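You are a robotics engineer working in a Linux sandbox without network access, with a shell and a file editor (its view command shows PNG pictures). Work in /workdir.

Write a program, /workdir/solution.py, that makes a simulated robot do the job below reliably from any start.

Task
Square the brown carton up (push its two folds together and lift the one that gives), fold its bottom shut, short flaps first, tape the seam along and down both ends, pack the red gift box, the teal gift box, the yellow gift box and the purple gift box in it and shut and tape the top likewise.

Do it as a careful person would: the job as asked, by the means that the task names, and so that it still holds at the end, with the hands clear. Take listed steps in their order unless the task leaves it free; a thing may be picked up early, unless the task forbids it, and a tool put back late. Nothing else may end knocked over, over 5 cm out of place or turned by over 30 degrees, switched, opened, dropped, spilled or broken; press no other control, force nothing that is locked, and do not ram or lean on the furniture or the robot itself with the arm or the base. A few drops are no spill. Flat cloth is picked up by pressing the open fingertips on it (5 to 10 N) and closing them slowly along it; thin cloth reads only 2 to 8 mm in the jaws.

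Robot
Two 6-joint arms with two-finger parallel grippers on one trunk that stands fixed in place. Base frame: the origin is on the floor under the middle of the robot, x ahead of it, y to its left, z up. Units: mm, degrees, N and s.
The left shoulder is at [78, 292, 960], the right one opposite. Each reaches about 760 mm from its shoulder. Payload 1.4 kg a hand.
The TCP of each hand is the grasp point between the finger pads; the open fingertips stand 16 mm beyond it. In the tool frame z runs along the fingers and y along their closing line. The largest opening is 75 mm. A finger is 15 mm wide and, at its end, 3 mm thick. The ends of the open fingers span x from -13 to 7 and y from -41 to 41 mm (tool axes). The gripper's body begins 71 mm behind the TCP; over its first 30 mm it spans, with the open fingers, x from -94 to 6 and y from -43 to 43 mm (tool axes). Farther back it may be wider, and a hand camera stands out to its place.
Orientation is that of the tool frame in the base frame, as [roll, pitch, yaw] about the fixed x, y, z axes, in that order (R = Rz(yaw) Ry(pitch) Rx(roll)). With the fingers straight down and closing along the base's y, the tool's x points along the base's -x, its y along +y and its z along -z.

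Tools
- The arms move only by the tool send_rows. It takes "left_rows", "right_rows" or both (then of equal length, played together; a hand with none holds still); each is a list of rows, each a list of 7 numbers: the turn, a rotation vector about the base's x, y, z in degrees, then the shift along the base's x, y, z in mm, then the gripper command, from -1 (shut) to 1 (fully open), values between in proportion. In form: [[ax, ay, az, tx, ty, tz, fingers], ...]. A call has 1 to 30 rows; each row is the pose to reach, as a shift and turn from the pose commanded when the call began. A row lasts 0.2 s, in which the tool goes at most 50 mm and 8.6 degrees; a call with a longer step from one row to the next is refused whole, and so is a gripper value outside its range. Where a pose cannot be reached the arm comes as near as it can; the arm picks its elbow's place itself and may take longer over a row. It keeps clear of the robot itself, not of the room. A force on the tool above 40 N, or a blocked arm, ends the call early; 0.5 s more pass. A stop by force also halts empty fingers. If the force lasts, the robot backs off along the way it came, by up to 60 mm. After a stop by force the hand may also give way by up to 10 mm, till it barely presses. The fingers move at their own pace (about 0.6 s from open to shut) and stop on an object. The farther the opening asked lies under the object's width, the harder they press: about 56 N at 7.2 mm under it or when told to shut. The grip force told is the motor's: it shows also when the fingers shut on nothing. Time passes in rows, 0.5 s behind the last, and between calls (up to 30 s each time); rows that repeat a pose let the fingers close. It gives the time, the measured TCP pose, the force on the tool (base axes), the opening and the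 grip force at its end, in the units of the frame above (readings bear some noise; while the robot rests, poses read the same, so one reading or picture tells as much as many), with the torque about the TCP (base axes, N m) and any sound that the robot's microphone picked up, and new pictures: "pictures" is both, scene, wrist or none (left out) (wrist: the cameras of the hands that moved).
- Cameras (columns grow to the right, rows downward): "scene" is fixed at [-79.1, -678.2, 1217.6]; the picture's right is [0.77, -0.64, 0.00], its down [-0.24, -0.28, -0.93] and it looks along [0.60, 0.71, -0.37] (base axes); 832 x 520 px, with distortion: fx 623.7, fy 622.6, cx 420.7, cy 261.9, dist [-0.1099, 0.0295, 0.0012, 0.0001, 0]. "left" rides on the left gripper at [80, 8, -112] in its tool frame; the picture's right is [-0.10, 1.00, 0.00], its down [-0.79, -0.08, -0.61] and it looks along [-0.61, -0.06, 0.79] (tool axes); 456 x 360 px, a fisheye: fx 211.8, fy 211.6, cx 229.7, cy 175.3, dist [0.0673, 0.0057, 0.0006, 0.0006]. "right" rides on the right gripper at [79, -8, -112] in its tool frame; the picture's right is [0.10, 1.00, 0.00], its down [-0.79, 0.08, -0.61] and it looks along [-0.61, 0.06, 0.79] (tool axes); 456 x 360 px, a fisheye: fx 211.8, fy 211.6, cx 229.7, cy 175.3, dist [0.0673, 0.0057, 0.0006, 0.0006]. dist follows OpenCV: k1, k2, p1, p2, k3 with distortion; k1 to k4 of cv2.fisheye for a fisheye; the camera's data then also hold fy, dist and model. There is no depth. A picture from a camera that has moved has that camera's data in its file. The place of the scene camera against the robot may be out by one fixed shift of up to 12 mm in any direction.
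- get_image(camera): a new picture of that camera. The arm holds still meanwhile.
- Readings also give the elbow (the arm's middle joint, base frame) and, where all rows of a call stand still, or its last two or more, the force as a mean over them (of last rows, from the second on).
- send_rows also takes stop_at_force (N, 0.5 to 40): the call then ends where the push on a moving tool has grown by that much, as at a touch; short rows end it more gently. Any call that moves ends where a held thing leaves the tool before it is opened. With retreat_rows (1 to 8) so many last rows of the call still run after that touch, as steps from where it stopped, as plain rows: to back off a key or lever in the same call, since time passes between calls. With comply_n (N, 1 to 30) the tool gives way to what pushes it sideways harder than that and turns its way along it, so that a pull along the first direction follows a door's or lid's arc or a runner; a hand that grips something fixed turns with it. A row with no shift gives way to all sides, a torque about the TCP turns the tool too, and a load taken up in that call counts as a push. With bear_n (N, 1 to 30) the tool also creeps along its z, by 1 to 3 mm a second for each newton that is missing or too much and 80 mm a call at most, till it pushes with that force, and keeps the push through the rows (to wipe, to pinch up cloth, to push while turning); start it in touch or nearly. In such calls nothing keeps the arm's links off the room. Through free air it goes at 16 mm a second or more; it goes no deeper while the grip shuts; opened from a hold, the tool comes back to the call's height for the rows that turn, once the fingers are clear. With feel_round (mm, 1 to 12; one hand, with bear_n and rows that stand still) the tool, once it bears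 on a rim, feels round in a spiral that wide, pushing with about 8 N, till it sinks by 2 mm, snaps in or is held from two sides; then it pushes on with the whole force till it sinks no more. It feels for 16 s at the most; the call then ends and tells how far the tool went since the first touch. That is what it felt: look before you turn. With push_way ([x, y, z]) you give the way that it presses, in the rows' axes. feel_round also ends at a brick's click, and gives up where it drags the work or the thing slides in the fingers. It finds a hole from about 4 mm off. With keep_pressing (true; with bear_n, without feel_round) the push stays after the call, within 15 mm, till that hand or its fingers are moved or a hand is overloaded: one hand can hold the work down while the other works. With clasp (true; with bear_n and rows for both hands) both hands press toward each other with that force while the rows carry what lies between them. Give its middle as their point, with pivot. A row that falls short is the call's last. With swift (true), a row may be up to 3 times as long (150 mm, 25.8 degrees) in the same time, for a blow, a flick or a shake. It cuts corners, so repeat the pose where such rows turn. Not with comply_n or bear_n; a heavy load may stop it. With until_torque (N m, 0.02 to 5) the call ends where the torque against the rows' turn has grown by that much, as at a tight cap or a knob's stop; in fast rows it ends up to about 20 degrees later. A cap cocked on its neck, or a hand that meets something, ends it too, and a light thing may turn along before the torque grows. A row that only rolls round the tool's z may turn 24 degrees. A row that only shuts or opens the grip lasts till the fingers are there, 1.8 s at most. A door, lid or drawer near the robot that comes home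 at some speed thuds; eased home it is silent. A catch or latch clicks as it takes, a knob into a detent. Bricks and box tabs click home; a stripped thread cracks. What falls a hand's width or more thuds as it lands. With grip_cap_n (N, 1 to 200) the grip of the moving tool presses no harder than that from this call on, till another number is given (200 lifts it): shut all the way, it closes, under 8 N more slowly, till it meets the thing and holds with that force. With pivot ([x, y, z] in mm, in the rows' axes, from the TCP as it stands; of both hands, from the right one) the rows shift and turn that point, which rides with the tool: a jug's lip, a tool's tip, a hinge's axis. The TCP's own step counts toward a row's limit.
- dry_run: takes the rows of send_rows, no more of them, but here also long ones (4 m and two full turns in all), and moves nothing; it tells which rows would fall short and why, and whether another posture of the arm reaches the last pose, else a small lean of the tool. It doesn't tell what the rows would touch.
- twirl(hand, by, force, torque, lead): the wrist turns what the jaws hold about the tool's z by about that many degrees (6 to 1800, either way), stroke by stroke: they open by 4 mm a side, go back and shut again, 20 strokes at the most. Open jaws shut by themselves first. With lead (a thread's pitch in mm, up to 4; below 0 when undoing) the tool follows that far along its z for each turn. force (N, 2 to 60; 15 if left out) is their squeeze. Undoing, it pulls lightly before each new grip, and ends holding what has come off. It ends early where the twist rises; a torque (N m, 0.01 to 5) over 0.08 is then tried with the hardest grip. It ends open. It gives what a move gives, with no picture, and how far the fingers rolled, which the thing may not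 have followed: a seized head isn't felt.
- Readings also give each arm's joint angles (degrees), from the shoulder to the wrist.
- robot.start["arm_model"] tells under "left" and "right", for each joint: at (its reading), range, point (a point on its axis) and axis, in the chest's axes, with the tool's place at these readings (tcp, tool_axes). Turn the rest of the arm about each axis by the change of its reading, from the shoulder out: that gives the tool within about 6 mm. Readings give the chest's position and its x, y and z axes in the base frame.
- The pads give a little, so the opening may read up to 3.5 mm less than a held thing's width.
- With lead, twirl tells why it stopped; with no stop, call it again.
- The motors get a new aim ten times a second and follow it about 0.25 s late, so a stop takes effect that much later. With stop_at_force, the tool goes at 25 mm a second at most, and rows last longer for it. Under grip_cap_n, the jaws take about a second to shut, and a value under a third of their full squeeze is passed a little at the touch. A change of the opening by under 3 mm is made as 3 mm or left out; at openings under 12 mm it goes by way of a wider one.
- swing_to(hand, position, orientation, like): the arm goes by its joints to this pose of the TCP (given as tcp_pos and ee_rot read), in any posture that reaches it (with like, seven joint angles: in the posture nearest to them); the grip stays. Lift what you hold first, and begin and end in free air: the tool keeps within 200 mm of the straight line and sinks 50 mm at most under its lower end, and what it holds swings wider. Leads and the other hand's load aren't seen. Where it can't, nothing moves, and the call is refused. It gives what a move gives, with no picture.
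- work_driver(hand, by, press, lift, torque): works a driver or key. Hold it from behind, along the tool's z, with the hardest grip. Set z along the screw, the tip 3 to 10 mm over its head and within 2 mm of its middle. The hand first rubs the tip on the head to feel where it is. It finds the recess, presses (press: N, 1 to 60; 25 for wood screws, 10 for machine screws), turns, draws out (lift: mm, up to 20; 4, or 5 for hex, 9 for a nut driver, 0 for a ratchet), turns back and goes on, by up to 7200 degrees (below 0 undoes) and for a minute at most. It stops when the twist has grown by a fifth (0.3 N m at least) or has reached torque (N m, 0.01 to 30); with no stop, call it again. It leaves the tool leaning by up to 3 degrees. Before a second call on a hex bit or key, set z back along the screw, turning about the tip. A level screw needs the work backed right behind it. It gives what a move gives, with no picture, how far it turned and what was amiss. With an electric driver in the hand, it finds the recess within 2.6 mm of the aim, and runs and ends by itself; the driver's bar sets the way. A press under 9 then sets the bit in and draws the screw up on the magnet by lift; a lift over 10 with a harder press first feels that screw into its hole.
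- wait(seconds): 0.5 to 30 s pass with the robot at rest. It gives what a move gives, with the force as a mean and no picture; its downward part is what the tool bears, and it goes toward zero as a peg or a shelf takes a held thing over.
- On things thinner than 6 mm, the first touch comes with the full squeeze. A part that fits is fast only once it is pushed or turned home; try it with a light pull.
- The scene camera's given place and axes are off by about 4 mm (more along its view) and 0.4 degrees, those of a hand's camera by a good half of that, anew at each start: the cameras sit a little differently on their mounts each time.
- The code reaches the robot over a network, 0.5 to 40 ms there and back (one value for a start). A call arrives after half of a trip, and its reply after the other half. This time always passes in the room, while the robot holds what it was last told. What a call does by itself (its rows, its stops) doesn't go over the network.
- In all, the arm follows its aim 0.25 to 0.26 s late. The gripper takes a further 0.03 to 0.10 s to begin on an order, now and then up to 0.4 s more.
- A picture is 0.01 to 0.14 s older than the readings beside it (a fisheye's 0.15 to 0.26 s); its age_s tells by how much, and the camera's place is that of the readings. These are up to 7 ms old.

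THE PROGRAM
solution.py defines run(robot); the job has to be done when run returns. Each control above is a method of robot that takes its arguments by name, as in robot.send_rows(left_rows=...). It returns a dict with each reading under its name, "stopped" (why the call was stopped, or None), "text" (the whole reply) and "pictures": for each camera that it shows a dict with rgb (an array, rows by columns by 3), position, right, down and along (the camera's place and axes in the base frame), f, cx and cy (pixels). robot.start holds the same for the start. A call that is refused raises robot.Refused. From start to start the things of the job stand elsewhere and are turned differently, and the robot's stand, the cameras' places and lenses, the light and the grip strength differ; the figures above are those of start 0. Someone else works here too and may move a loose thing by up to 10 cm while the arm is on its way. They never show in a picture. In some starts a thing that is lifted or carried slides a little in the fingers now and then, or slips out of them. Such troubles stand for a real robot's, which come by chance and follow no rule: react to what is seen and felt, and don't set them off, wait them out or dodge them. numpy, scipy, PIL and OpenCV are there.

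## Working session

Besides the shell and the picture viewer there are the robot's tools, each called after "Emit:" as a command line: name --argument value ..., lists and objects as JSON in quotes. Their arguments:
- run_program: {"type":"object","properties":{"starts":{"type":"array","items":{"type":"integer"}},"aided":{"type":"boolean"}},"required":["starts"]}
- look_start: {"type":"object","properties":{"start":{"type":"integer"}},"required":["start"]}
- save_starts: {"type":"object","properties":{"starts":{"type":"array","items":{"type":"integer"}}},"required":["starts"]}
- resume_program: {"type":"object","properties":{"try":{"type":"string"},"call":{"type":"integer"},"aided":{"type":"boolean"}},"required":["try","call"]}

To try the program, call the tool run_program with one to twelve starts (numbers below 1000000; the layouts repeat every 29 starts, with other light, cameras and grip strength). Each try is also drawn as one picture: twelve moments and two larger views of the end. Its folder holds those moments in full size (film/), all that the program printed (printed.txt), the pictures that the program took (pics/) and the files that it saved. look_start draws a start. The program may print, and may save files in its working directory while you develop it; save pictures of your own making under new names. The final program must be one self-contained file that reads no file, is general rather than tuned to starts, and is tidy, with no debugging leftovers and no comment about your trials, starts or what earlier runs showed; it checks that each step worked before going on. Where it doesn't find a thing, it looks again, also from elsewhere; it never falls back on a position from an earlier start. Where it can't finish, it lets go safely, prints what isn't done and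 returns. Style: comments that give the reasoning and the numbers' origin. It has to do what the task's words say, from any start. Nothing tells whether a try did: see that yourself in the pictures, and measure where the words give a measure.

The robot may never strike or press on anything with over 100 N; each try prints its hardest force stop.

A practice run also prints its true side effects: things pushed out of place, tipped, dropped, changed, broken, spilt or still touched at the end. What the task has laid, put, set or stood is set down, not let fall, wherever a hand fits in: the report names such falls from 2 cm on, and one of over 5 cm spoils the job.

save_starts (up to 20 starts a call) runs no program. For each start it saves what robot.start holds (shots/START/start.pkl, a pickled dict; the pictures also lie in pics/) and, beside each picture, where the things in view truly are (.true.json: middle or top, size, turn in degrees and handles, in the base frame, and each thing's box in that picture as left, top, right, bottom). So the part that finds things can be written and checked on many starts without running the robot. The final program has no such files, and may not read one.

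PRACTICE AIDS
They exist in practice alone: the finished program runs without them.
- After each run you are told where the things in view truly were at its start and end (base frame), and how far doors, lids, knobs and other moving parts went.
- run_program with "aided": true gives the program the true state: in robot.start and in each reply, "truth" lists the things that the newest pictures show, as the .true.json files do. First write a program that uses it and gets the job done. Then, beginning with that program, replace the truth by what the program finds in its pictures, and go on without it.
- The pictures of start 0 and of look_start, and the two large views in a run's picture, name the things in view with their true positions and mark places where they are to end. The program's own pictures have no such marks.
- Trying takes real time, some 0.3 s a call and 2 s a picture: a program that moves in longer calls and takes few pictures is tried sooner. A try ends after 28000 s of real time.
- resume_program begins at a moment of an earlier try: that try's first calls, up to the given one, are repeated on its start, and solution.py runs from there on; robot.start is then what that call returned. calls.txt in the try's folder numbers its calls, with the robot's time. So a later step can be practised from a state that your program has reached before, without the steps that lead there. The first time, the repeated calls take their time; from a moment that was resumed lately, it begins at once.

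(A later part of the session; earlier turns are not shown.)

```bash
cd /workdir; sed -n 1,8p src/b_motion.py; cat src/c_things.py; sed -n 1,330p src/f_steps.py
```

```text
# ---------------------------------------------------------------- moving the arms

# Where a hand is to be: its tool point `point` at `at`, turned as R, with the jaws `opening` mm
# apart (None: as they are), pushing with `force`.
Way = namedtuple("Way", "at R opening force point", defaults=(None, ZERO, TIP))
# What a hand holds: its width in the jaws, and, in the tool frame, its balls and its weight's centre.
Held = namedtuple("Held", "width balls centre weight", defaults=(ZERO, 0.0))
NOTHING = Held(0, np.zeros((0, 4)))
# ---------------------------------------------------------------- the things of the job

SHORT, LONG = 0, 1
BOARD = 3.5  # thickness of the carton's card
FLAP = 76.4  # from hinge to edge
INSIDE = (150, 220)  # length of the short and the long walls
HALF_HEIGHT = (46.7, 50.7)  # the long walls are taller, so that their flaps lie on the short ones
FLAT = 2.1  # corner angle of the flat carton: the card's thickness keeps it from 0
SIDES = [(SHORT, -1), (SHORT, 1), (LONG, -1), (LONG, 1)]


class Carton:
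    """The carton as a hinged model.

    U runs along the seam, to the right; A points to the end that is worked on; N = A x U points
    away from the robot when it stands, and up when it lies. `corner` is 90 when it is square.
    `flaps` and `under` are the fold angles, in the order of SIDES, at that end and the other."""

    def __init__(self, centre, U, A=Z, corner=90.0, flaps=(0,) * 4, under=(0,) * 4):
        self.centre, self.U, self.A, self.N = np.array(centre, float), U, A, np.cross(A, U)
        self.corner, self.flaps, self.under = corner, flaps, under
        self.axes = np.array([U, self.N, A]).T
        self.yaw, self.upright, self.sealed = heading(U), A[2] > 0.5, under[0] > 45

    @classmethod
    def standing(cls, x, y, yaw, corner=90.0, sealed=False, flaps=(0,) * 4):
        """On its upright flaps, or on its sealed bottom."""
        height = HALF_HEIGHT[LONG] + (BOARD / 2 if sealed else FLAP)
        return cls((x, y, TABLE + height), yawed(yaw)[:, 0], Z, corner, flaps, (90 * sealed,) * 4)

    @classmethod
    def lying(cls, x, y, yaw, corner=90.0, sealed=False):
        """On a long wall, whose middle is at x, y, with the end to work on toward the robot."""
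        U, ahead, _ = yawed(yaw).T
        centre = np.array([x, y, TABLE + BOARD]) + INSIDE[SHORT] / 2 * (U * cosd(corner) + Z * sind(corner))
        return cls(centre, U, -ahead, corner, under=(90 * sealed,) * 4)

    def but(self, **changes):
        return Carton(**{key: changes.get(key, getattr(self, key)) for key in ("centre", "U", "A", "corner", "flaps", "under")})

    def pose(self):
        x, y, _ = self.centre if self.upright else self.wall(LONG, -1)[0]
        return x, y, self.yaw, self.corner, *self.flaps

    def posed(self, x, y, yaw, corner, *flaps):
        return (Carton.standing if self.upright else Carton.lying)(x, y, yaw, corner, self.sealed).but(flaps=flaps)

    def looseness(self):
        """By how much the corner and the flaps may be off."""
        if self.corner < 15:
            return 3 * (self.corner > FLAT), 0, 0, 0, 0
        return 1.5 if self.sealed else 12, *[10 if 10 < f < 80 else 5 for f in self.flaps]

    def point(self, u, n, a):
        """a counts from the short flaps' hinges."""
        return self.centre + self.axes @ [u, n, a + HALF_HEIGHT[SHORT]]

    def local(self, p):
        return (p - self.point(0, 0, 0)) @ self.axes

    def wall(self, kind, sign):
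        """Its middle, its direction and its outward normal."""
        slant = self.U * cosd(self.corner) + self.N * sind(self.corner)
        along, across = (slant, self.U * INSIDE[LONG]) if kind == SHORT else (self.U, slant * INSIDE[SHORT])
        out = sign * unit(across - along * (across @ along))
        return self.centre + sign * across / 2 + out * BOARD / 2, along, out

    def flap(self, kind, sign, fold, end=1):
        """The middle of its hinge, its direction from there, and the normal of its outer face."""
        middle, _, out = self.wall(kind, sign)
        A = end * self.A
        return middle + A * HALF_HEIGHT[kind], A * cosd(fold) - out * sind(fold), out * cosd(fold) + A * sind(fold)

    def panel(self, kind, sign, fold, end=1):
        hinge, outward, normal = self.flap(kind, sign, fold, end)
        return Block(hinge + outward * FLAP / 2, np.array([self.wall(kind, sign)[1], outward, normal]).T, (INSIDE[kind] - 6, FLAP, BOARD))

    def panels(self):
        """{(end, kind, sign): Block}; end 0 is the wall."""
        panels = {}
        for k, (kind, sign) in enumerate(SIDES):
            middle, along, out = self.wall(kind, sign)
            panels[0, kind, sign] = Block(middle, np.array([along, self.A, out]).T, (INSIDE[kind], 2 * HALF_HEIGHT[kind], BOARD))
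            for end, folds in ((1, self.flaps), (-1, self.under)):
                panels[end, kind, sign] = self.panel(kind, sign, folds[k], end)
        return panels

    def blocks(self, *but_for):
        return [block for key, block in self.panels().items() if key not in but_for]

    def faces(self):
        """The blocks as pictures show them: when it lies flat, its dark rims are lost in their shadows."""
        return [Block(b.centre + 1.25 * Z, b.axes, 2 * b.half - [0, 1, 2.5]) if self.corner < 10 else b for b in self.blocks()]

    def hull(self, over=6):
        """One block from the table up to this height over the hinges; if it lies, round all of it."""
        top, section = self.point(0, 0, over), (227 + 150 * abs(cosd(self.corner)), 150 * sind(self.corner) + 7)
        if self.upright:
            return Block((*top[:2], (top[2] + TABLE) / 2), self.axes, (*section, top[2] - TABLE))
        return Block(self.centre, self.axes, (*section, 2 * (HALF_HEIGHT[LONG] + FLAP)))


GIFTS = ("red", "teal", "yellow", "purple")
GIFT = np.array([54, 54, 76.0])
ON_BOARD = TABLE + 8

# Where a gift or the gun is: the middle of its foot, its yaw, and 90 for a gift that lies on its side.
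Place = namedtuple("Place", "foot yaw tipped", defaults=(0,))


def gift_pose(gift, up=0):
    """The middle of its bottom, and its axes."""
    axes = yawed(gift.yaw) @ about(1, gift.tipped)
    return gift.foot + Z * (GIFT[0 if gift.tipped else 2] / 2 + up) - axes[:, 2] * GIFT[2] / 2, axes


def gift_blocks(gift, size=GIFT):
    bottom, axes = gift_pose(gift)
    return [Block(bottom + axes[:, 2] * GIFT[2] / 2, axes, size)]


# The tape gun in its own frame: the origin is the roller's middle, x runs from the handle to the
# nose, y from the roller's side to the roll's. It lies with z up.
ROLL = np.array([-104.5, 57.5, 0])  # middle of the roll of tape, whose radius is 55
ROLLER = 12.5  # radius
GUN_CENTRE, GUN_WEIGHT = np.array([-121, 50, 0.0]), 4.4
GUN_BALLS = np.array([(x, 33, 0, 20) for x in (-281, -251, -221, -191)] + [(-6, 8, z, 20) for z in (-15, 15)]
                     + [(*(ROLL + 28 * yawed(a)[:, 0]), 36) for a in range(0, 360, 60)], float)


def gun_frame(gun):
    """Origin and axes of a lying gun, whose Place is that of its roll."""
    axes = yawed(gun.yaw)
    return gun.foot + Z * 29 - axes @ ROLL, axes


def gun_blocks(gun):
    origin, axes = gun_frame(gun)
    return ([Block(origin + axes @ [-232, 33, 0], axes, (126, 22, 36)), Block(origin + axes @ [-16, 10, 0], axes, (60, 50, 58))]
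            + [Block(origin + axes @ ROLL, axes @ yawed(a), (102, 43, 58)) for a in (0, 45, 90, 135)])
# ---------------------------------------------------------------- the job

TRIES = 6

# The right hand while it lifts the fold, in the flat carton's frame: the pad of its outer finger is the ramp.
RAMP_AT = -60  # along the fold: at the wall's near end, away from the gun's roll
RAMP_POINT, RAMP_CLEAR = np.array([0, -37.5, 16]), (250, RAMP_AT - 10, 145)
RAMP_START, RAMP_END = frame((-0.65, 0.2, -1), -Y), frame((-0.68, 0.21, -0.7), np.array([-0.14, -0.98, -0.15]))


def lifting(corner):
    """The ramp's place under the right wall, and the hand's orientation."""
    R = turn(rotvec(RAMP_END @ RAMP_START.T) * np.clip((corner - 15) / 45, 0, 1)) @ RAMP_START
    return np.array([110 + 142 * cosd(corner), RAMP_AT, 142 * sind(corner) - 4 * cosd(corner)]), R


STUCK_SHUT = 4.5  # at a smaller corner angle, no finger fits between the layers
SLIDING = 0.35  # friction of the carton on the table
PIN_AT, AJAR = 18, 34  # the left hand's place along the ledge, and the corner angle of the first lift
FLAT_MIDDLE = np.array([75, 0, 0])
FLAT_RIM = [(u, v, 0) for u in np.linspace(-113, 263, 15) for v in np.linspace(-127, 127, 11) if abs(u - 75) > 180 or abs(v) > 120]

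# Ways to pinch a flap, in its frame (along the hinge, normal, toward the edge).
PINCHES = np.array([frame((sind(a), 0, -cosd(a)), s * X) for a in range(-60, 61, 5) for s in (1, -1)])
PINCH_AT = 57  # from the hinge: the pads lie wholly on the flap

# What the jaws read on a thing, and the force of the grip.
ON_FLAP, ON_HANDLE, ON_GIFT = ((1.5, 15), 25), ((17, 28), 200), ((47, 58), 30)

CREASE = 260  # N mm that bend a short flap's crease
PUSH_AT = 57  # from a short flap's hinge
# Ways to pinch a long flap's left end, and where (along the hinge, and from it).
END_PINCHES, END_AT = np.array([frame((cosd(a), 0, -sind(a)), -Z) for a in range(-15, 41, 5)]), (-102, 63)
FOLDED = 82, 78, 74, 70  # at the first, the lower finger meets the end wall's rim
LOCKING = 36  # from here on, a long flap keeps the short ones down
SPRUNG = 0.6  # the share of its bend that a crease keeps


def gun_grip(lean, side, x):
    """The hand on the gun's handle, in the gun's frame; side 1 has its camera toward the nose."""
    return np.array([x, 33, -6.0]), frame((sind(lean), 0, -cosd(lean)), side * X)


WORKING_GRIP = gun_grip(12, 1, -188)
ON_WALL, ON_TOP = 113.5 + ROLLER, 5.8 + ROLLER  # the roller's middle when it touches the carton


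def on_gun(gun, grip):
    origin, axes = gun_frame(gun)
    return Way(origin + axes @ grip[0], axes @ grip[1], point=ZERO)


# The gifts go into the left end, so that the right flap can be bent in past square beside them.
# (u, n, and the way in which the gift is tilted: the fingers thicken upward and must miss the flaps)
SLOTS = [(-76, 40, (0, -14)), (-4, 40, (0, -14)), (-75, -38, (14, 0)), (-1, -38, (0, 0))]
GIFT_GRIP = GIFT[2] - 10  # the TCP over the gift's foot
GIFT_BALLS = np.array([(0, 0, z, 38) for z in (30, 46)], float)
OVER_GIFTS = 95
LEANS, ASLANT = range(-24, 49, 6), (-54, -48, -42, 42, 48, 54)  # about the closing line, toward the camera


def slot_path(box, slot):
    """Poses of a gift from over the rim down to the floor.

    It enters nearer to the middle, and tilted toward the robot: so high, the hand can't point down."""
    u, n, tilt = slot
    tilt, entry = box.axes @ [*tilt, 0], -18 * box.N
    edge, up = tilt / max(norm(tilt), 1) * GIFT[0] / 2, Z * GIFT[2] / 2
    centre = box.point(u, n, -2 * HALF_HEIGHT[SHORT] + BOARD / 2) + edge + turn(np.cross(Z, tilt)) @ (up - edge)
    inward = box.axes @ [12 * (u < -50), -12 * np.sign(n), 0]
    turns = [turn(np.cross(Z, between(tilt, entry, f))) for f in (1, 0.55, 0.2, 0, 0)]
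    return [(centre + height * Z + share * inward - T @ up, T @ box.axes) for T, height, share in zip(turns, (205, 140, 95, 55, 0), (1, 1, 0.3, 0, 0))]


def on_gift(pose, grip, opening=None):
    foot, axes = pose
    return Way(foot + axes[:, 2] * GIFT_GRIP, axes @ grip, opening, point=ZERO)


def gift_grips(arm, poses, blocks, opening=75, leans=LEANS):
    """Ranking of the grips, in the gift's frame, that can follow its poses."""
    stops = [Stop(foot + axes[:, 2] * GIFT_GRIP, axes, blocks) for foot, axes in poses]
    return merged({lean: arm.rank(stops, lambda G: np.full(len(G), abs(lean) / 12), among=yawed(np.arange(4) * 90) @ DOWN @ about(1, -lean),
                              point=ZERO, opening=opening) for lean in leans})


def apart(p, yaw, q, other_yaw):
    """How much two places differ, with a degree counting as 3 mm."""
    return max(norm(p[:2] - q[:2]), 3 * abs(wrap(yaw - other_yaw)))


def flap_frame(box, sign, u, fold, out=PINCH_AT):
    hinge, outward, _ = box.flap(LONG, sign, fold)
    return hinge + box.U * u + outward * out, np.array([box.U, np.cross(outward, box.U), outward]).T


class Job:
    def __init__(self, robot):
        self.arms = Arms(robot)
        self.eyes = Eyes(robot, self.arms)
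        self.box = None  # the carton as last seen, or as a step should have left it
        self.maybe = []  # what else may have become of it in that step
        self.berth = None  # where it is to stand
        self.moves = 0  # how often it has been moved back there
        self.strips = 0  # seams taped
        self.tied = False  # whether the tape joins the gun to the carton
        self.filled = {}  # {gift: slot}
        self.carried = {}  # {hand: (name, the place it came from, grip)}
        self.home = None  # where the gun lay before it was touched

    # -------- what comes next

    def to_do(self):
        """The steps that the pictures and the touch don't yet show as done, in their order: [(what, how)]."""
        box, taped = self.box, self.strips > 0
        braced = taped or min(box.flaps[:2]) > 75  # it can't be sheared any more
        near, far = (fold > 35 for fold in box.flaps[2:])  # then the two fingertips that hold them for the tape reach round both edges
        astray = box.upright and self.strips < 2 and self.moves < 3 and apart(box.centre, box.yaw, self.berth.centre, self.berth.yaw) > 30
        gun = self.eyes.places.get("gun")
        steps = [("open the flat carton", self.open_up, taped or box.upright or box.corner > 45),
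                 ("stand it on its end", self.stand_up, taped or box.upright),
                 ("square it up", self.pull_square, braced or box.corner > 84 and not astray),
                 ("move it back to its place", self.move_back, not astray),
                 ("fold the bottom's short flaps", self.fold_bottom_short, braced),
                 ("fold the bottom's far flap", partial(self.fold_long, 1), taped or far),
                 ("fold the bottom's near flap", partial(self.fold_long, -1), taped or near),
                 ("tape the bottom", self.tape, taped),
                 ("tip the carton over", self.tip_over, box.sealed),
                 ("stand it on its bottom", self.stand_up, box.sealed and box.upright),
                 *[(f"pack the {name} gift box", partial(self.pack, name), name in self.filled) for name in GIFTS],
                 ("fold the top's short flaps", self.fold_top, box.sealed and (far or min(box.flaps[:2]) > 75)),
                 ("fold the top's far flap", partial(self.fold_long, 1), box.sealed and far),
                 ("fold the top's near flap", partial(self.fold_long, -1), box.sealed and near),
                 ("tape the top", self.tape, self.strips > 1),
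                 ("put the tape gun back", self.return_gun, not self.home or gun and apart(*gun[:2], *self.home[:2]) < 25)]
        return [(what, how) for what, how, done in steps if not done]

    def attempt(self, step):
        self.maybe = []
        try:
            step()
        except Trouble as trouble:
            print("Trouble:", trouble)
            note('TROUBLE', trouble); self.eyes.peek('scene', 'right', 'left')  # DEV
            self.let_go()
        self.look()

    def let_go(self):
        """After trouble: stop pushing, back off, and put back what the hands still carry."""
        for last in False, False, True:
            try:
                return self.come_away()
            except Trouble as trouble:
                print("Trouble:", trouble)
                note('TROUBLE', trouble)  # DEV
                if last:
                    raise

    def come_away(self):
        arms = self.arms
        for h in [h for h in self.carried if arms.lost(h)]:
            name, place, _ = self.carried.pop(h)
            below = arms.pose(h)[0] + arms.pose(h)[1] @ arms.held[h].centre
            self.eyes.places[name] = self.eyes.ground(place._replace(foot=below))
            self.eyes.missing.add(name)
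            arms.held[h] = NOTHING
        arms.relax()
        arms.go({h: Way(*arms.pose(h), point=ZERO) for h in SIDE})
        gripping = [h for h in SIDE if h not in self.carried and arms.opening[h] == 0 and arms.width(h) > 1.5]
        if gripping:
            arms.go({h: arms.way[h]._replace(opening=min(arms.width(h) + 28, 75)) for h in gripping}, dwell=3)
        for h in SIDE:
            arms.back_off(h, self.around() + self.box.blocks(), 20 if self.box.upright else 55)
        if self.tied and self.carried:
            self.tied = False  # it is tried only once
            over = [self.gun(u, ON_TOP + 30, tilt) for u, tilt in ((self.box.local(arms.pose("right")[0])[0], 10), (-60, 40))]
            arms.go({"right": over + [self.gun(-ON_WALL - 10, a, self.far_lean()) for a in (ON_TOP + 10, -50)]})
            self.cut()
        self.tied = False
        arms.rise([box.hull(FLAP + 8) for box in (self.box, *self.maybe)])  # the flaps may stand anyhow
        for h, (name, place, grip) in list(self.carried.items()):
            self.put_gun() if name == "gun" else self.set_down(h, place, grip)

    def give_up(self):
        """Leaves the gun where it lay and the hands clear, as far as that can be done."""
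        for step in self.let_go, self.return_gun, partial(self.travel, **PARK):
            try:
                step()
            except (Trouble, self.arms.robot.Refused) as trouble:
                print("Trouble:", trouble)

    # -------- getting about

    def around(self):
        return ROOM + self.eyes.blocks()

    def travel(self, pace=42, **goals):
        self.arms.travel(goals, self.around() + (self.box.blocks() if self.box.upright else [self.box.hull()]), pace)

    def approach(self, pace=42, **goals):
        """Travel to the carton, and make sure from there that it is where the hands expect it."""
        self.travel(pace, **goals)
        self.eyes.sight(list(goals), self.box)

    def look(self):
        """With both hands out of the way, see where the carton has got to."""
        self.travel(**PARK)
        self.box = self.eyes.look([self.box, *self.maybe])

    def spot(self, length, width, yaw, wish, room=12, overhang=15):
        """The free place nearest to `wish` for a footprint of this size."""
        x, y = np.meshgrid(np.arange(330, 640, 5.0), np.arange(-330, 20, 5.0))
        centres = np.c_[x.ravel(), y.ravel(), np.full(x.size, TABLE + 4)]
        k = np.linspace(-0.5, 0.5, 9)
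        rim = np.array([(a * length, b * width, 0) for a in k for b in k if max(abs(a), abs(b)) == 0.5]) @ yawed(yaw).T
        points = centres[:, None] + rim
        free = floor_room(points, self.eyes.blocks())
        cost = norm(centres[:, :2] - wish) + 5 * shortfall(free, room) + 2 * shortfall(points[..., 0].min(1), self.eyes.edge - overhang)
        note('spot', centres[cost.argmin()], free[cost.argmin()])  # DEV
        return centres[cost.argmin(), :2]

    def work_spot(self, sealed):
        """(x, y, yaw) at which both arms reach round the standing carton, with room for the gun at its left end.

        Sealed, it stands lower: farther out, the gun and the left wrist then clear the robot's plate."""
        x, yaw = (490, -54) if sealed else (450, -50)
        U = yawed(yaw)[:2, 0]
        return *(self.spot(227 + 24, 157, yaw, np.array([x, -145]) - 12 * U, overhang=55) + 12 * U), yaw

    # -------- squaring

    def lie_cost(self, x, y, yaw):
        """How badly a place suits for squaring, for arrays of places of the flat carton: 0 is good."""
        axes, origin = yawed(yaw), np.stack([x, y, np.full_like(x, TABLE + BOARD)], -1)
        spots = lambda points: origin[:, None] + np.array(points, float) @ np.swapaxes(axes, 1, 2)
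        arm = self.arms["right"]
        reach = lambda p, R: arm.inverse(spots([p])[:, 0] - axes @ R @ RAMP_POINT, axes @ R)
        cost = shortfall(reach(*lifting(50))[1], 14) + shortfall(reach(RAMP_CLEAR, RAMP_START)[1], 6)
        cost += shortfall(clearance(arm.body(reach((268, RAMP_AT, 0), RAMP_START)[0], 75)[:, TIPS:], self.around()[1:]), 14)
        cost += shortfall(spots([(0, -125, 0)])[:, 0, 0], 348)  # nearer, the left hand is cramped by the robot's plate
        cost += 3 * shortfall(floor_room(spots(FLAT_RIM + [(280, RAMP_AT + v, 0) for v in (-15, 15)]), self.eyes.blocks()), 8)
        cost += shortfall(clearance(dots(spots([(-110, v, 70) for v in range(-120, 121, 20)])), self.eyes.blocks()), 45) / 8
        return cost + shortfall(spots([(u, -127, 0) for u in (0, 260)])[..., 0].min(1), self.eyes.edge + 5) / 4

    def shift_flat(self):
        """Slide the flat carton to where both hands can work on it; returns False if it lies well enough."""
        arms, flat = self.arms, self.box
        grid = np.meshgrid(np.arange(440, 561, 10.0), np.arange(-210, -29, 5.0), np.arange(-108, -73, 4.0))
        places = np.vstack([flat.pose()[:3], np.stack(grid, -1).reshape(-1, 3)])
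        bad = self.lie_cost(*places.T)
        k = np.argmin(bad + norm((places - places[0]) * [1, 1, 2]) / 8)
        note('lie', bad[0], bad[k], places[k])  # DEV
        if bad[0] < bad[k] + (40 if flat.corner < STUCK_SHUT else 400) or flat.corner > 20:  # pressing on it shuts it again
            return False

        def on_it(points, f, bow):
            """Where these points of the carton are on its way, which bows out to miss the boards."""
            first, last = (np.array([x, y, TABLE + BOARD]) + yawed(yaw) @ FLAT_MIDDLE for x, y, yaw in places[[0, k]])
            return between(first, last, f) + 4 * f * (1 - f) * bow + (points - FLAT_MIDDLE) @ yawed(between(*places[[0, k], 2], f)).T

        bow = min((np.array([x, y, 0]) for x in (-30, 0, 30) for y in range(-60, 61, 15)), key=lambda bow: norm(bow) / 5
                  + shortfall(floor_room(np.array([on_it(FLAT_RIM, f, bow) for f in (0.2, 0.4, 0.6, 0.8)]), self.eyes.blocks()), 6).sum())

        # Two fingertips press on it, far enough apart to turn it: their pads hold better than the table does.
        tip = lambda h, f: on_it(FLAT_MIDDLE + [SIDE[h] * 145, -70, 2 * BOARD], f, bow)
        chosen, _ = choose_both(**{h: arms[h].rank([Stop(tip(h, f) + z * Z, blocks=self.around()) for f in (0, 0.5, 1) for z in (0, 40)],
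                                                   lambda G: angle(G[..., 2], -Z) ** 2 / 10) for h in SIDE})

        def ways(f, up=0, press=0, drag=0.0):
            return {h: Way(tip(h, f) + up * Z, chosen[h], 0, press * (drag * unit(tip(h, f + 0.01) - tip(h, f)) - Z)) for h in SIDE}

        self.approach(**ways(0, 45))
        self.maybe = [Carton.lying(*places[k], FLAT)]
        arms.settle(ways(0, 14))
        arms.go(together([ways(0, press=2), ways(0, press=6)]), pace=6)
        arms.go(together([ways(f, press=6, drag=SLIDING) for f in np.linspace(0, 1, 7)]), pace=8, learn=0.8, free=dict.fromkeys(SIDE, Z), slack=35)
        arms.go(ways(1, press=6, drag=SLIDING), pace=8)
        arms.relax()
        arms.go(together([{h: w._replace(at=arms.at(h)) for h, w in ways(1).items()}, ways(1, 50)]), pace=12)
        self.box = self.maybe[0]
        return True

    def open_up(self):
        """Push the right fold toward the left one and lift it, while the left hand keeps the lower layer down.

        The lower layer shows only as a ledge of 4 mm. Only a steep finger holds on that, and a steep
        hand is in the rising flaps' way: so the first time the carton is opened only a little, and
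        the second time the gap that it has kept lets a slanting finger in."""
        for _ in range(3):
            if not self.shift_flat():
                break
            self.look()
        arms, flat, ajar = self.arms, self.box, self.box.corner > STUCK_SHUT
        U, V = flat.U, -flat.A
        axes, origin = np.array([U, V, Z]).T, flat.wall(LONG, -1)[0] + Z * BOARD / 2
        at = lambda u, v, z: origin + axes @ [u, v, z]
        opened = lambda corner: Carton.lying(*(origin + 4 * V)[:2], flat.yaw, corner)
        swept = lambda c: np.array([(*at(-110 + r * cosd(c), v, r * sind(c)), 4) for r in range(30, 151, 20) for v in range(-120, 121, 30)])
        most = max([c for c in range(90, 121, 2) if clearance(swept(c), self.eyes.blocks()) > 12] + [90]) + 3
        lean, inmost, above, strict, out = (45, -116, 6, 0.06, (-150, 150)) if ajar else (24, -124, 4, 1, (-142, 50))

        def ramp(u, z, force=ZERO):
            return Way(at(u, RAMP_AT, z), axes @ RAMP_START, 75, force, RAMP_POINT)

        def lift(corner, force=1.5):
            p, R = lifting(corner)
            return Way(at(*p), axes @ R, 75, force * (Z * cosd(corner) - U * sind(corner)), RAMP_POINT)

        def unlike(G):
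            slant = np.degrees(np.arctan2(G[..., 2] @ V, -G[..., 2, 2]))
            return strict * ((slant - lean) ** 2 / 4 + 150 * (G[..., 1] @ U) ** 2) + 8 * (G[..., 2] @ U) ** 2

        for widest in range(most, 92, -8) if ajar else [AJAR]:  # as wide as the two hands leave each other room for
            sweep = Block(at(40, 0, 0), axes, (540, 254, 300 * sind(min(widest, 90)) + 7))
            passing = np.concatenate([arms.body("right", arms.solve("right", lift(c))[0], 75) for c in np.linspace(widest / 2, widest, 4)])
            stops = [Stop(at(PIN_AT, v, z), blocks=self.around(), near=[sweep]) for v, z in ((inmost, 0), (-148, 0), (-142, 50), out)]
            R, room = arms["left"].choose(stops, unlike, want=6, other=passing)
            if room > -2:
                break
        note('widest', widest)  # DEV
        if room < -7:
            raise Trouble("the left hand finds no room to hold the lower layer")

        def pin(v, z, force=0):
            return Way(at(PIN_AT, v, z), R, 0, force * (0.2 * V - Z))

        self.approach(left=pin(-142, 50), right=ramp(272, 60))
        self.maybe = [opened(corner) for corner in (FLAT, 7, 20, 45, 65)]
        arms.settle({"left": pin(-142, 30), "right": ramp(272, 40)})
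        if not ajar:  # the upper layer's top tells the fingertip's true height
```

```bash
cd /workdir; sed -n 331,660p src/f_steps.py
```

```text
            top = (110 + PIN_AT) * sind(FLAT) + BOARD
            arms.go({"left": pin(-110, top + 12), "right": ramp(272, 8)}, pace=10, learn=0.8)
            arms.go({"left": pin(-110, top, 3)}, pace=5, dwell=2)
            arms.nudge["left"] = arms.nudge["left"] + Z * (at(0, 0, top) - arms.at("left"))[2]
            note('touch', arms.nudge["left"])  # DEV
            arms.go({"left": [pin(-112, top + 10), pin(-148, top + 8)]}, pace=10)
        arms.go({"left": pin(-148, 5), "right": ramp(272, 8)}, pace=10, learn=0.8)

        # Friction holds the hand off by millimetres, by the way it comes: so it takes a run-up until that ends at the right height.
        for _ in range(4):
            arms.go({"left": [pin(-148, above), pin(-135, above)], "right": [ramp(272, 0, -2 * Z)] * 2}, pace=5, learn=0.8, free={"right": Z})
            if abs(arms.at("left")[2] - origin[2] - above) < 1.5:
                break
        arms.go({"left": pin(inmost, above)}, pace=4)  # against the upper flap's edge, which pushes the carton a little
        arms.go({"left": [pin(inmost + 3, 0, force) for force in (1, 4, 9)]}, pace=4)
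        height = arms.at("left")[2] - origin[2]
        note('ledge', height)  # DEV
        if not ajar and not -2 < height < 5:  # the table is 3.5 mm lower, the upper layer 8 mm higher
            raise Trouble("the left fingertip has missed the lower layer")

        arms.go({"right": ramp(252, 0, -1.5 * Z - 4 * U)}, pace=4)
        arms.go({"right": [lift(c) for c in np.linspace(0, AJAR, 4)]}, pace=8, learn=0.8, slack=30)
        if ajar:
            arms.go({"right": [lift(c) for c in np.linspace(AJAR, widest, 10)]}, pace=12)
            arms.wait(9)  # a crease keeps more of its bend when it is held
            self.eyes.peek()  # DEV
            arms.go({"right": [lift(c, 0) for c in np.linspace(widest, 45, 7)]})
            away = [lift(45, 0), ramp(0, 0)._replace(at=at(*RAMP_CLEAR))]
        else:
            arms.go({"right": lift(AJAR)}, dwell=25)
            self.eyes.peek()  # DEV
            arms.go({"right": [lift(c, 0) for c in np.linspace(AJAR, 3, 4)]}, pace=12)
            away = [ramp(274, 10), ramp(274, 60)]
        arms.relax()
        arms.go({"left": [pin(inmost, 2), pin(-146, 8), pin(*out)], "right": away[:1] + away})
        self.box = opened(0.58 * widest if ajar else 12)

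    def stand_up(self):
        """Pinch the upper flap of the lying carton and turn it onto its far end, at the work place.

        The hand cannot lie level so near the robot: it comes down at the pitch `first`, and turns
        less than the carton does. The flap's crease takes up the difference."""
        arms, box = self.arms, self.box
        goal = self.berth = Carton.standing(*self.work_spot(box.sealed), box.corner, box.sealed)
        depth, half = goal.centre[2] - TABLE, box.centre[2] - TABLE
        steepest, free = 76, 66  # from `free` on, the carton stands on its far edge and drops onto its end

        def held(t, u, first):
            f = min(t / free, 1)
            U, ahead, _ = yawed(between(box.yaw, goal.yaw, ease(f))).T
            edge = between(box.centre - box.A * depth - Z * half, goal.centre - goal.N * half - Z * depth, ease(f))
            lift = 10 * np.sqrt(abs(np.sin(np.pi * f))) - 3 * (t > free)
            centre = edge + turn(-U * t) @ (Z * half - ahead * depth) + Z * lift
            return flap_frame(box.but(centre=centre, U=U, A=turn(-U * t) @ -ahead), 1, u, t - between(first, steepest, f))

        def around_edge(u, first):
            """Where the open jaws have the flap, which is still level, between them."""
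            p, F = held(0, u, first)
            return flap_frame(box, 1, u, 0)[0] + (FLAP - PINCH_AT) * (box.A - F[:, 2]) + 17 * np.tan(np.radians(first)) * unit(Z - F[:, 2] * F[2, 2])

        options = []
        for u, first in ((u, first) for u in (-50, -25, 0, 25) for first in (18, 26, 35)):
            frames = [held(t, u, first) for t in (0, 20, 40, 60, 75, 90)]
            stops = [Stop(p, F @ frames[0][1].T, self.around()) for p, F in frames]
            stops += [Stop(around_edge(u, first) + d * frames[0][1][:, 2], np.eye(3), self.around() + box.blocks((1, LONG, 1))) for d in (0, 50)]
            stops += [stops[5]._replace(at=stops[5].at + z * Z, blocks=goal.blocks((1, LONG, 1))) for z in (0, 50)]
            best = arms["right"].rank(stops, lambda G: (G[..., 2] @ box.U) ** 2 * 6, among=frames[0][1] @ PINCHES, point=ZERO, opening=46)
            balance = u + 75 * cosd(box.corner)  # how far the pinch is from above the carton's middle
            options.append((best.cost[0] + abs(balance) / 15 + first / 8, best.room[0], u, first, frames[0][1].T @ best.R[0]))
        cost, room, u, first, grip = min(options, key=lambda o: o[0])
        note('stand', cost, room, u, first, grip.round(2).tolist())  # DEV
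        if room < -3:
            raise Trouble("no way to turn the carton up")

        def way(t):
            p, F = held(t, u, first)
            return Way(p, F @ grip, point=ZERO)

        inside = way(0)._replace(at=around_edge(u, first), opening=46)
        before = inside._replace(at=inside.at - 50 * inside.R[:, 2])
        self.approach(right=before._replace(at=before.at + 15 * Z))
        arms.settle({"right": before})
        arms.go({"right": inside}, pace=10, learn=0.5)
        self.eyes.peek()  # DEV
        self.maybe = [box, goal]
        arms.grip({"right": way(0)}, *ON_FLAP)
        self.eyes.peek()  # DEV
        for start, end in ((0, 30), (30, free), (free, 90)):
            arms.go({"right": [way(t) for t in np.linspace(start, end, 6)[1:]]}, pace=14)
            self.eyes.peek()  # DEV
        done = way(90)._replace(at=between(way(90).at, flap_frame(goal, 1, u, 0)[0], 0.6), opening=44)
        arms.go({"right": done}, dwell=3)
        arms.relax()
        arms.go({"right": done._replace(at=done.at + 55 * Z)})
        self.box = goal

    def pull_square(self):
        """Pinch both long flaps and pull the corners past square, since the creases spring back."""
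        arms, box = self.arms, self.box
        goal = self.berth.but(corner=90)
        widest = 135 if box.corner < 85 else 100  # 135 is as far as the creases go; square already, it is only moved
        state = lambda f, corner: box.but(centre=between(box.centre, goal.centre, f), U=yawed(between(box.yaw, goal.yaw, f))[:, 0], corner=corner)

        def ranking(h, u):
            sign, stops = -SIDE[h], []
            for b, up, opening in ((box, 0, 36), (box, 48, 36), (state(1, widest), 0, 4), (goal, 0, 30), (goal, 45, 30)):
                p, F = flap_frame(b, sign, u, 0)
                stops.append(Stop(p + up * Z, b.axes @ box.axes.T, self.around() + b.blocks((1, LONG, sign)), [b.panel(LONG, sign, 0)], opening))
            return arms[h].rank(stops, lambda G: (G[..., 2] @ box.U) ** 2 * 4 + (70 - abs(u)) / 15, flap_frame(box, sign, u, 0)[1] @ PINCHES, ZERO, want=10)

        chosen, along = choose_both(**{h: merged({s * u: ranking(h, s * u) for u in (40, 55, 70)}) for h, s in SIDE.items()})

        def ways(b, up=0, opening=None, pull=0):
            frames = {h: flap_frame(b, -SIDE[h], along[h], 0) for h in SIDE}
            line = unit(frames["right"][0] - frames["left"][0])
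            return {h: Way(p + up * Z, b.axes @ box.axes.T @ chosen[h], opening, SIDE[h] * pull * line, ZERO) for h, (p, _) in frames.items()}

        self.approach(**ways(box, 48, 40))
        arms.settle(ways(box, 44))
        arms.go(ways(box), pace=10, learn=0.5)
        self.maybe = [box, goal]
        arms.grip(ways(box), *ON_FLAP)
        self.eyes.peek()  # DEV
        corners = np.linspace(box.corner, widest, 9)
        arms.go(together([ways(state(min(k / 4, 1), c), pull=min(k, 3)) for k, c in enumerate(corners)]), pace=12)
        self.eyes.peek()  # DEV
        arms.go(ways(state(1, widest), pull=6))
        arms.wait(10)
        self.eyes.peek()  # DEV
        arms.go(together([ways(state(1, c)) for c in np.linspace(widest, 90, 5)]), pace=15, learn=0.7)
        arms.go(ways(goal))
        self.eyes.peek()  # DEV
        arms.go(ways(goal, opening=30), dwell=3)
        arms.relax()
        arms.go(ways(goal, 48))
        self.box = goal

    # -------- folding

    def fold_short(self, folds):
        """Push both short flaps in with the fingertips, to {hand: angle}.

        Pushed from both ends at once, the light carton stays where it is. Without a bottom it would
        fold flat between two points, so the left hand is open and holds its wall's direction."""
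        arms, box = self.arms, self.box
        opening = {"left": 0 if box.sealed else 66, "right": 0}
        among = {"left": ORIENTATIONS if box.sealed else np.array([frame(box.U * cosd(p) - Z * sind(p), -Z) for p in range(36, 70, 2)]), "right": ORIENTATIONS}
        variants = {"left": [(0, 0)], "right": [(n, tilt) for n in (-12, 0) for tilt in (0, 14, 28)]}  # (n, the hand's first tilt)

        def place(h, variant, share, out):
            """The left hand steepens as its flap dips; the right one, which starts at the end of its reach, rights itself."""
            n, tilt = variants[h][int(variant)]
            hinge, outward, normal = box.flap(SHORT, SIDE[h], share * folds[h])
            T = turn(box.N * max(share * folds[h] - 100, 0) / 2 if h == "left" else box.U * tilt * (1 - share))
            return hinge + PUSH_AT * outward + out * normal + n * box.N, T, normal

        def ranking(h, variant):
            s, stops = SIDE[h], []
            for share, out in ((0, 36), (0.3, 4), (0.55, 30), (0.7, 4), (1.02, 4)):
                stops.append(Stop(*place(h, variant, share, out)[:2], self.around() + box.blocks((1, SHORT, -1), (1, SHORT, 1)), [box.panel(SHORT, s, share * folds[h])]))
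            slant = -Z - s * box.U * (1.1 if h == "left" else 0.3)
            return arms[h].rank(stops, lambda G: angle(G[..., 2], slant) ** 2 / 200 + np.abs(variants[h][variant]).sum() / 8,
                                among[h], opening=opening[h], keep=500, want=14)

        chosen, variant = choose_both(**{h: merged({k: ranking(h, k) for k in range(len(variants[h]))}) for h in SIDE})

        def ways(share, out=4, effort=dict.fromkeys(SIDE, 0)):
            places = {h: place(h, variant[h], share, out) for h in SIDE}
            return {h: Way(p, T @ chosen[h], opening[h], -normal * effort[h] * min(share * 8, 1)) for h, (p, T, normal) in places.items()}

        def reached(h):
            hinge, outward, normal = box.flap(SHORT, SIDE[h], 70)
            return (74 + heading((arms.at(h) - hinge) @ np.array([outward, -normal]).T)) / folds[h]

        # The aim is never far ahead of the flaps: else the tips would slide down to the hinges.
        self.approach(**ways(0, 36))
        self.maybe = [box.but(flaps=(left, right, 0, 0)) for left in (0, 50) for right in (0, 50)]
        arms.go(ways(0, 24), learn=0.8)
        aim, done, effort = 0, 0, dict.fromkeys(SIDE, CREASE / PUSH_AT)
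        while done < 0.975:
            last, aim = aim, min(max(done + 0.18, aim), 1)
            arms.go(together([ways(f, effort=effort) for f in np.linspace(last, aim, 3)]), pace=11, learn=0.6,
                    free={h: place(h, variant[h], aim, 0)[2] for h in SIDE}, slack=22)
            effort = {h: effort[h] + np.clip(0.1 * folds[h] * (aim - reached(h)), -1, 1.5) for h in SIDE}
            done = min(map(reached, SIDE))
            note('short', aim, [reached(h) * folds[h] for h in SIDE], list(effort.values()))  # DEV
            self.eyes.peek()  # DEV
            if max(effort.values()) > 13:
                raise Trouble("a short flap is stuck")
        arms.wait(9)  # a crease keeps more of its bend when it is held
        arms.relax()
        arms.go(together([ways(share, out) for share, out in ((0.8, 4), (0.6, 10), (0.45, 36))]))
        self.box = box.but(flaps=(*[SPRUNG * folds[h] + 2 for h in SIDE], 0, 0))

    def pinching_end(self, sign):
        """Chooses the left hand's pinch on a long flap's end; returns a function for its ways, and how far it can fold."""
        box, first = self.box, self.box.flaps[SIDES.index((LONG, sign))]
        plate = Block(PLATE.centre, PLATE.axes, 2 * PLATE.half - 30)  # dry_run lets the wrist come nearer to it than to the other arm
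        beside = [b for b in self.around() if b is not PLATE] + [plate, box.panel(LONG, -sign, box.flaps[SIDES.index((LONG, -sign))])]
        others = beside + box.blocks((1, LONG, sign))
        place = lambda fold, out: flap_frame(box, sign, END_AT[0] - out, fold, END_AT[1])

        def ranking(most):
            moments = (first, 55, 40), (first, 0, 40), (25, 0, 4), (SPRUNG * most, 0, 26), (SPRUNG * most, 45, 26), (most - 12, 0, 4), (most, 0, 4)
            stops = [Stop(*place(fold, out), beside if fold > 55 else others, others, opening) for fold, out, opening in moments]
            return self.arms["left"].rank(stops, lambda G: (G[..., 2, 2] + 0.3) ** 2 * 20 + (FOLDED[0] - most) / 2, END_PINCHES, ZERO, want=12)

        best = merged({most: ranking(most) for most in FOLDED})
        note('end', sign, best.cost[0], best.room[0], best.variant[0], np.degrees(np.arcsin(-best.R[0][2, 2])))  # DEV
        if best.room[0] < -3:
            raise Trouble("the left hand finds no room at the flap's end")

        def way(fold=first, out=0, opening=None, press=0):
            p, F = place(fold, out)
            return Way(p, F @ best.R[0], opening, -press * Z, ZERO)

        return way, best.variant[0]

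    def roll_in(self, sign, way, most, midway=None):
        """Pinch a long flap's left end and roll it in; midway() is called when it keeps the short flaps down.

        A push on the flap would slide the light carton: so the hand bends the crease by turning,
        and presses only down, which keeps the carton from tipping."""
        arms, box, k = self.arms, self.box, SIDES.index((LONG, sign))
        folded = lambda fold: box.but(flaps=(90, 90, *box.flaps[2:k], fold, *box.flaps[k + 1:]))
        arms.settle({"left": way(out=40)})
        arms.go({"left": way()}, pace=10, learn=0.6)
        self.maybe += [box, folded(25)]
        arms.grip({"left": way()}, ON_FLAP[0], 200)
        for folds in (box.flaps[k], 20, LOCKING), np.linspace(LOCKING, most, 5):
            arms.go({"left": [way(max(fold, box.flaps[k]), press=5) for fold in folds]}, pace=8)
            self.eyes.peek()  # DEV
            if norm(arms.at("left") - arms.way["left"].at) > 20:
                raise Trouble("a long flap is stuck")
            midway = midway and midway()
        arms.wait(9)
        arms.go({"left": [way(fold) for fold in np.linspace(most, SPRUNG * most, 4)]}, pace=10)
        arms.go({"left": way(SPRUNG * most, opening=26)}, dwell=3)
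        arms.go({"left": way(SPRUNG * most, out=45)})
        self.box = folded(SPRUNG * most)

    def fold_long(self, sign):
        way, most = self.pinching_end(sign)
        self.travel(right=ASIDE["right"])
        self.approach(left=way(out=55, opening=40))
        self.roll_in(sign, way, most)

    def fold_bottom_short(self):
        """Bent in by 145 degrees, the short flaps spring back to level."""
        self.fold_short({"left": 145, "right": 145})

    def fold_top(self):
        """The gifts stop the left flap just past level, so the right hand holds it down until the far flap is over it."""
        if self.box.flaps[0] < 45 or self.box.flaps[1] < 75:
            self.fold_short({"left": 97, "right": 145})
        arms, box, (pinch, most) = self.arms, self.box, self.pinching_end(1)
        passing = np.concatenate([arms.body("left", arms.solve("left", pinch(fold))[0], opening) for fold, opening in ((0, 40), (LOCKING, 4))])
        others, swept = self.around() + box.blocks((1, SHORT, -1)), [box.panel(LONG, 1, LOCKING * f) for f in (0.4, 0.7, 1)]

        def place(n, fold, out):
            hinge, outward, normal = box.flap(SHORT, -1, fold)
            return hinge + PUSH_AT * outward + out * normal + n * box.N, normal

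        def ranking(n):
            stops = [Stop(place(n, fold, out)[0], blocks=others + swept * (fold > 90), near=[box.panel(SHORT, -1, fold)]) for fold, out in ((55, 30), (55, 4), (99, 4), (99, 45))]
            return arms["right"].rank(stops, lambda G: angle(G[..., 2], -Z) ** 2 / 200, other=passing, want=18)

        best = merged({n: ranking(n) for n in (-24, -12, 0)})
        note('hold', best.cost[0], best.room[0], best.variant[0], (box.axes.T @ best.R[0]).T[[0, 2]].round(2).tolist())  # DEV

        def hold(fold, out=2, effort=0):
            p, normal = place(best.variant[0], fold, out)
            return Way(p, best.R[0], 0, -effort * normal)

        def let_off():
            arms.relax("right")
            arms.go({"right": [hold(90), hold(90, 90)]})
            arms.travel({"right": ASIDE["right"]}, self.around() + [box.hull(FLAP)])

        self.maybe += [box]
        self.approach(right=hold(box.flaps[0], 30), left=pinch(out=55, opening=40))
        arms.go({"right": hold(box.flaps[0], 18)}, learn=0.8)
        arms.go({"right": [hold(between(box.flaps[0], 94, f), effort=5 * f) for f in (0, 0.3, 0.6, 1)]}, pace=8, learn=0.6, free={"right": Z})
        self.eyes.peek()  # DEV
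        if box.local(arms.at("right"))[2] > 12:
            raise Trouble("a short flap is stuck")
        self.roll_in(1, pinch, most, let_off)

    # -------- taping

    def grip_gun(self, grip):
        """Returns the gun's place."""
        arms, way = self.arms, on_gun(self.eyes.places["gun"], grip)
        self.travel(right=way._replace(at=way.at + 75 * Z, opening=52), left=ASIDE["left"])
        way = on_gun(self.eyes.close_look("right", "gun", self.box), grip)
        arms.settle({"right": way._replace(at=way.at + 45 * Z)})
        place = self.eyes.close_look("right", "gun", self.box)
        way, self.home = on_gun(place, grip), self.home or place
        arms.settle({"right": way}, pace=12)
        arms.grip({"right": way}, *ON_HANDLE)
        return place

    def leave_gun(self, place, grip):
        arms, way = self.arms, on_gun(place, grip)
        arms.held["right"], self.eyes.places["gun"] = NOTHING, place
        self.carried.pop("right", None)
        arms.go({"right": way._replace(at=way.at - 3 * Z)}, pace=4)
        arms.go({"right": way._replace(opening=52)}, dwell=3)
        arms.relax()
        arms.go({"right": way._replace(at=way.at + 70 * Z)})

    def slide_gun(self, goal):
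        """Slide and turn the lying gun on its board."""
        arms = self.arms
        path = lambda start: [Place(between(start.foot, goal.foot, f), between(start.yaw, goal.yaw, f)) for f in np.linspace(0, 1, 7)]
        grip = max([gun_grip(lean, -1, -226) for lean in range(0, 33, 8)],
                   key=lambda grip: min(12, *(self.gun_margin(p, grip) for p in path(self.eyes.places["gun"]))))
        arms.go({"right": [on_gun(p, grip)._replace(force=2.5 * Z) for p in path(self.grip_gun(grip))]}, pace=9)
        self.leave_gun(goal, grip)

    def return_gun(self):
        if self.home and "gun" in self.eyes.places:
            self.slide_gun(self.home)

    def gun_margin(self, place, grip=WORKING_GRIP):
        """How far from its limits the arm is, on the gun and over it."""
        way = on_gun(place, grip)
        return min(self.arms.solve("right", way._replace(at=way.at + z * Z))[1] for z in (0, 75))

    def gun_station(self):
```

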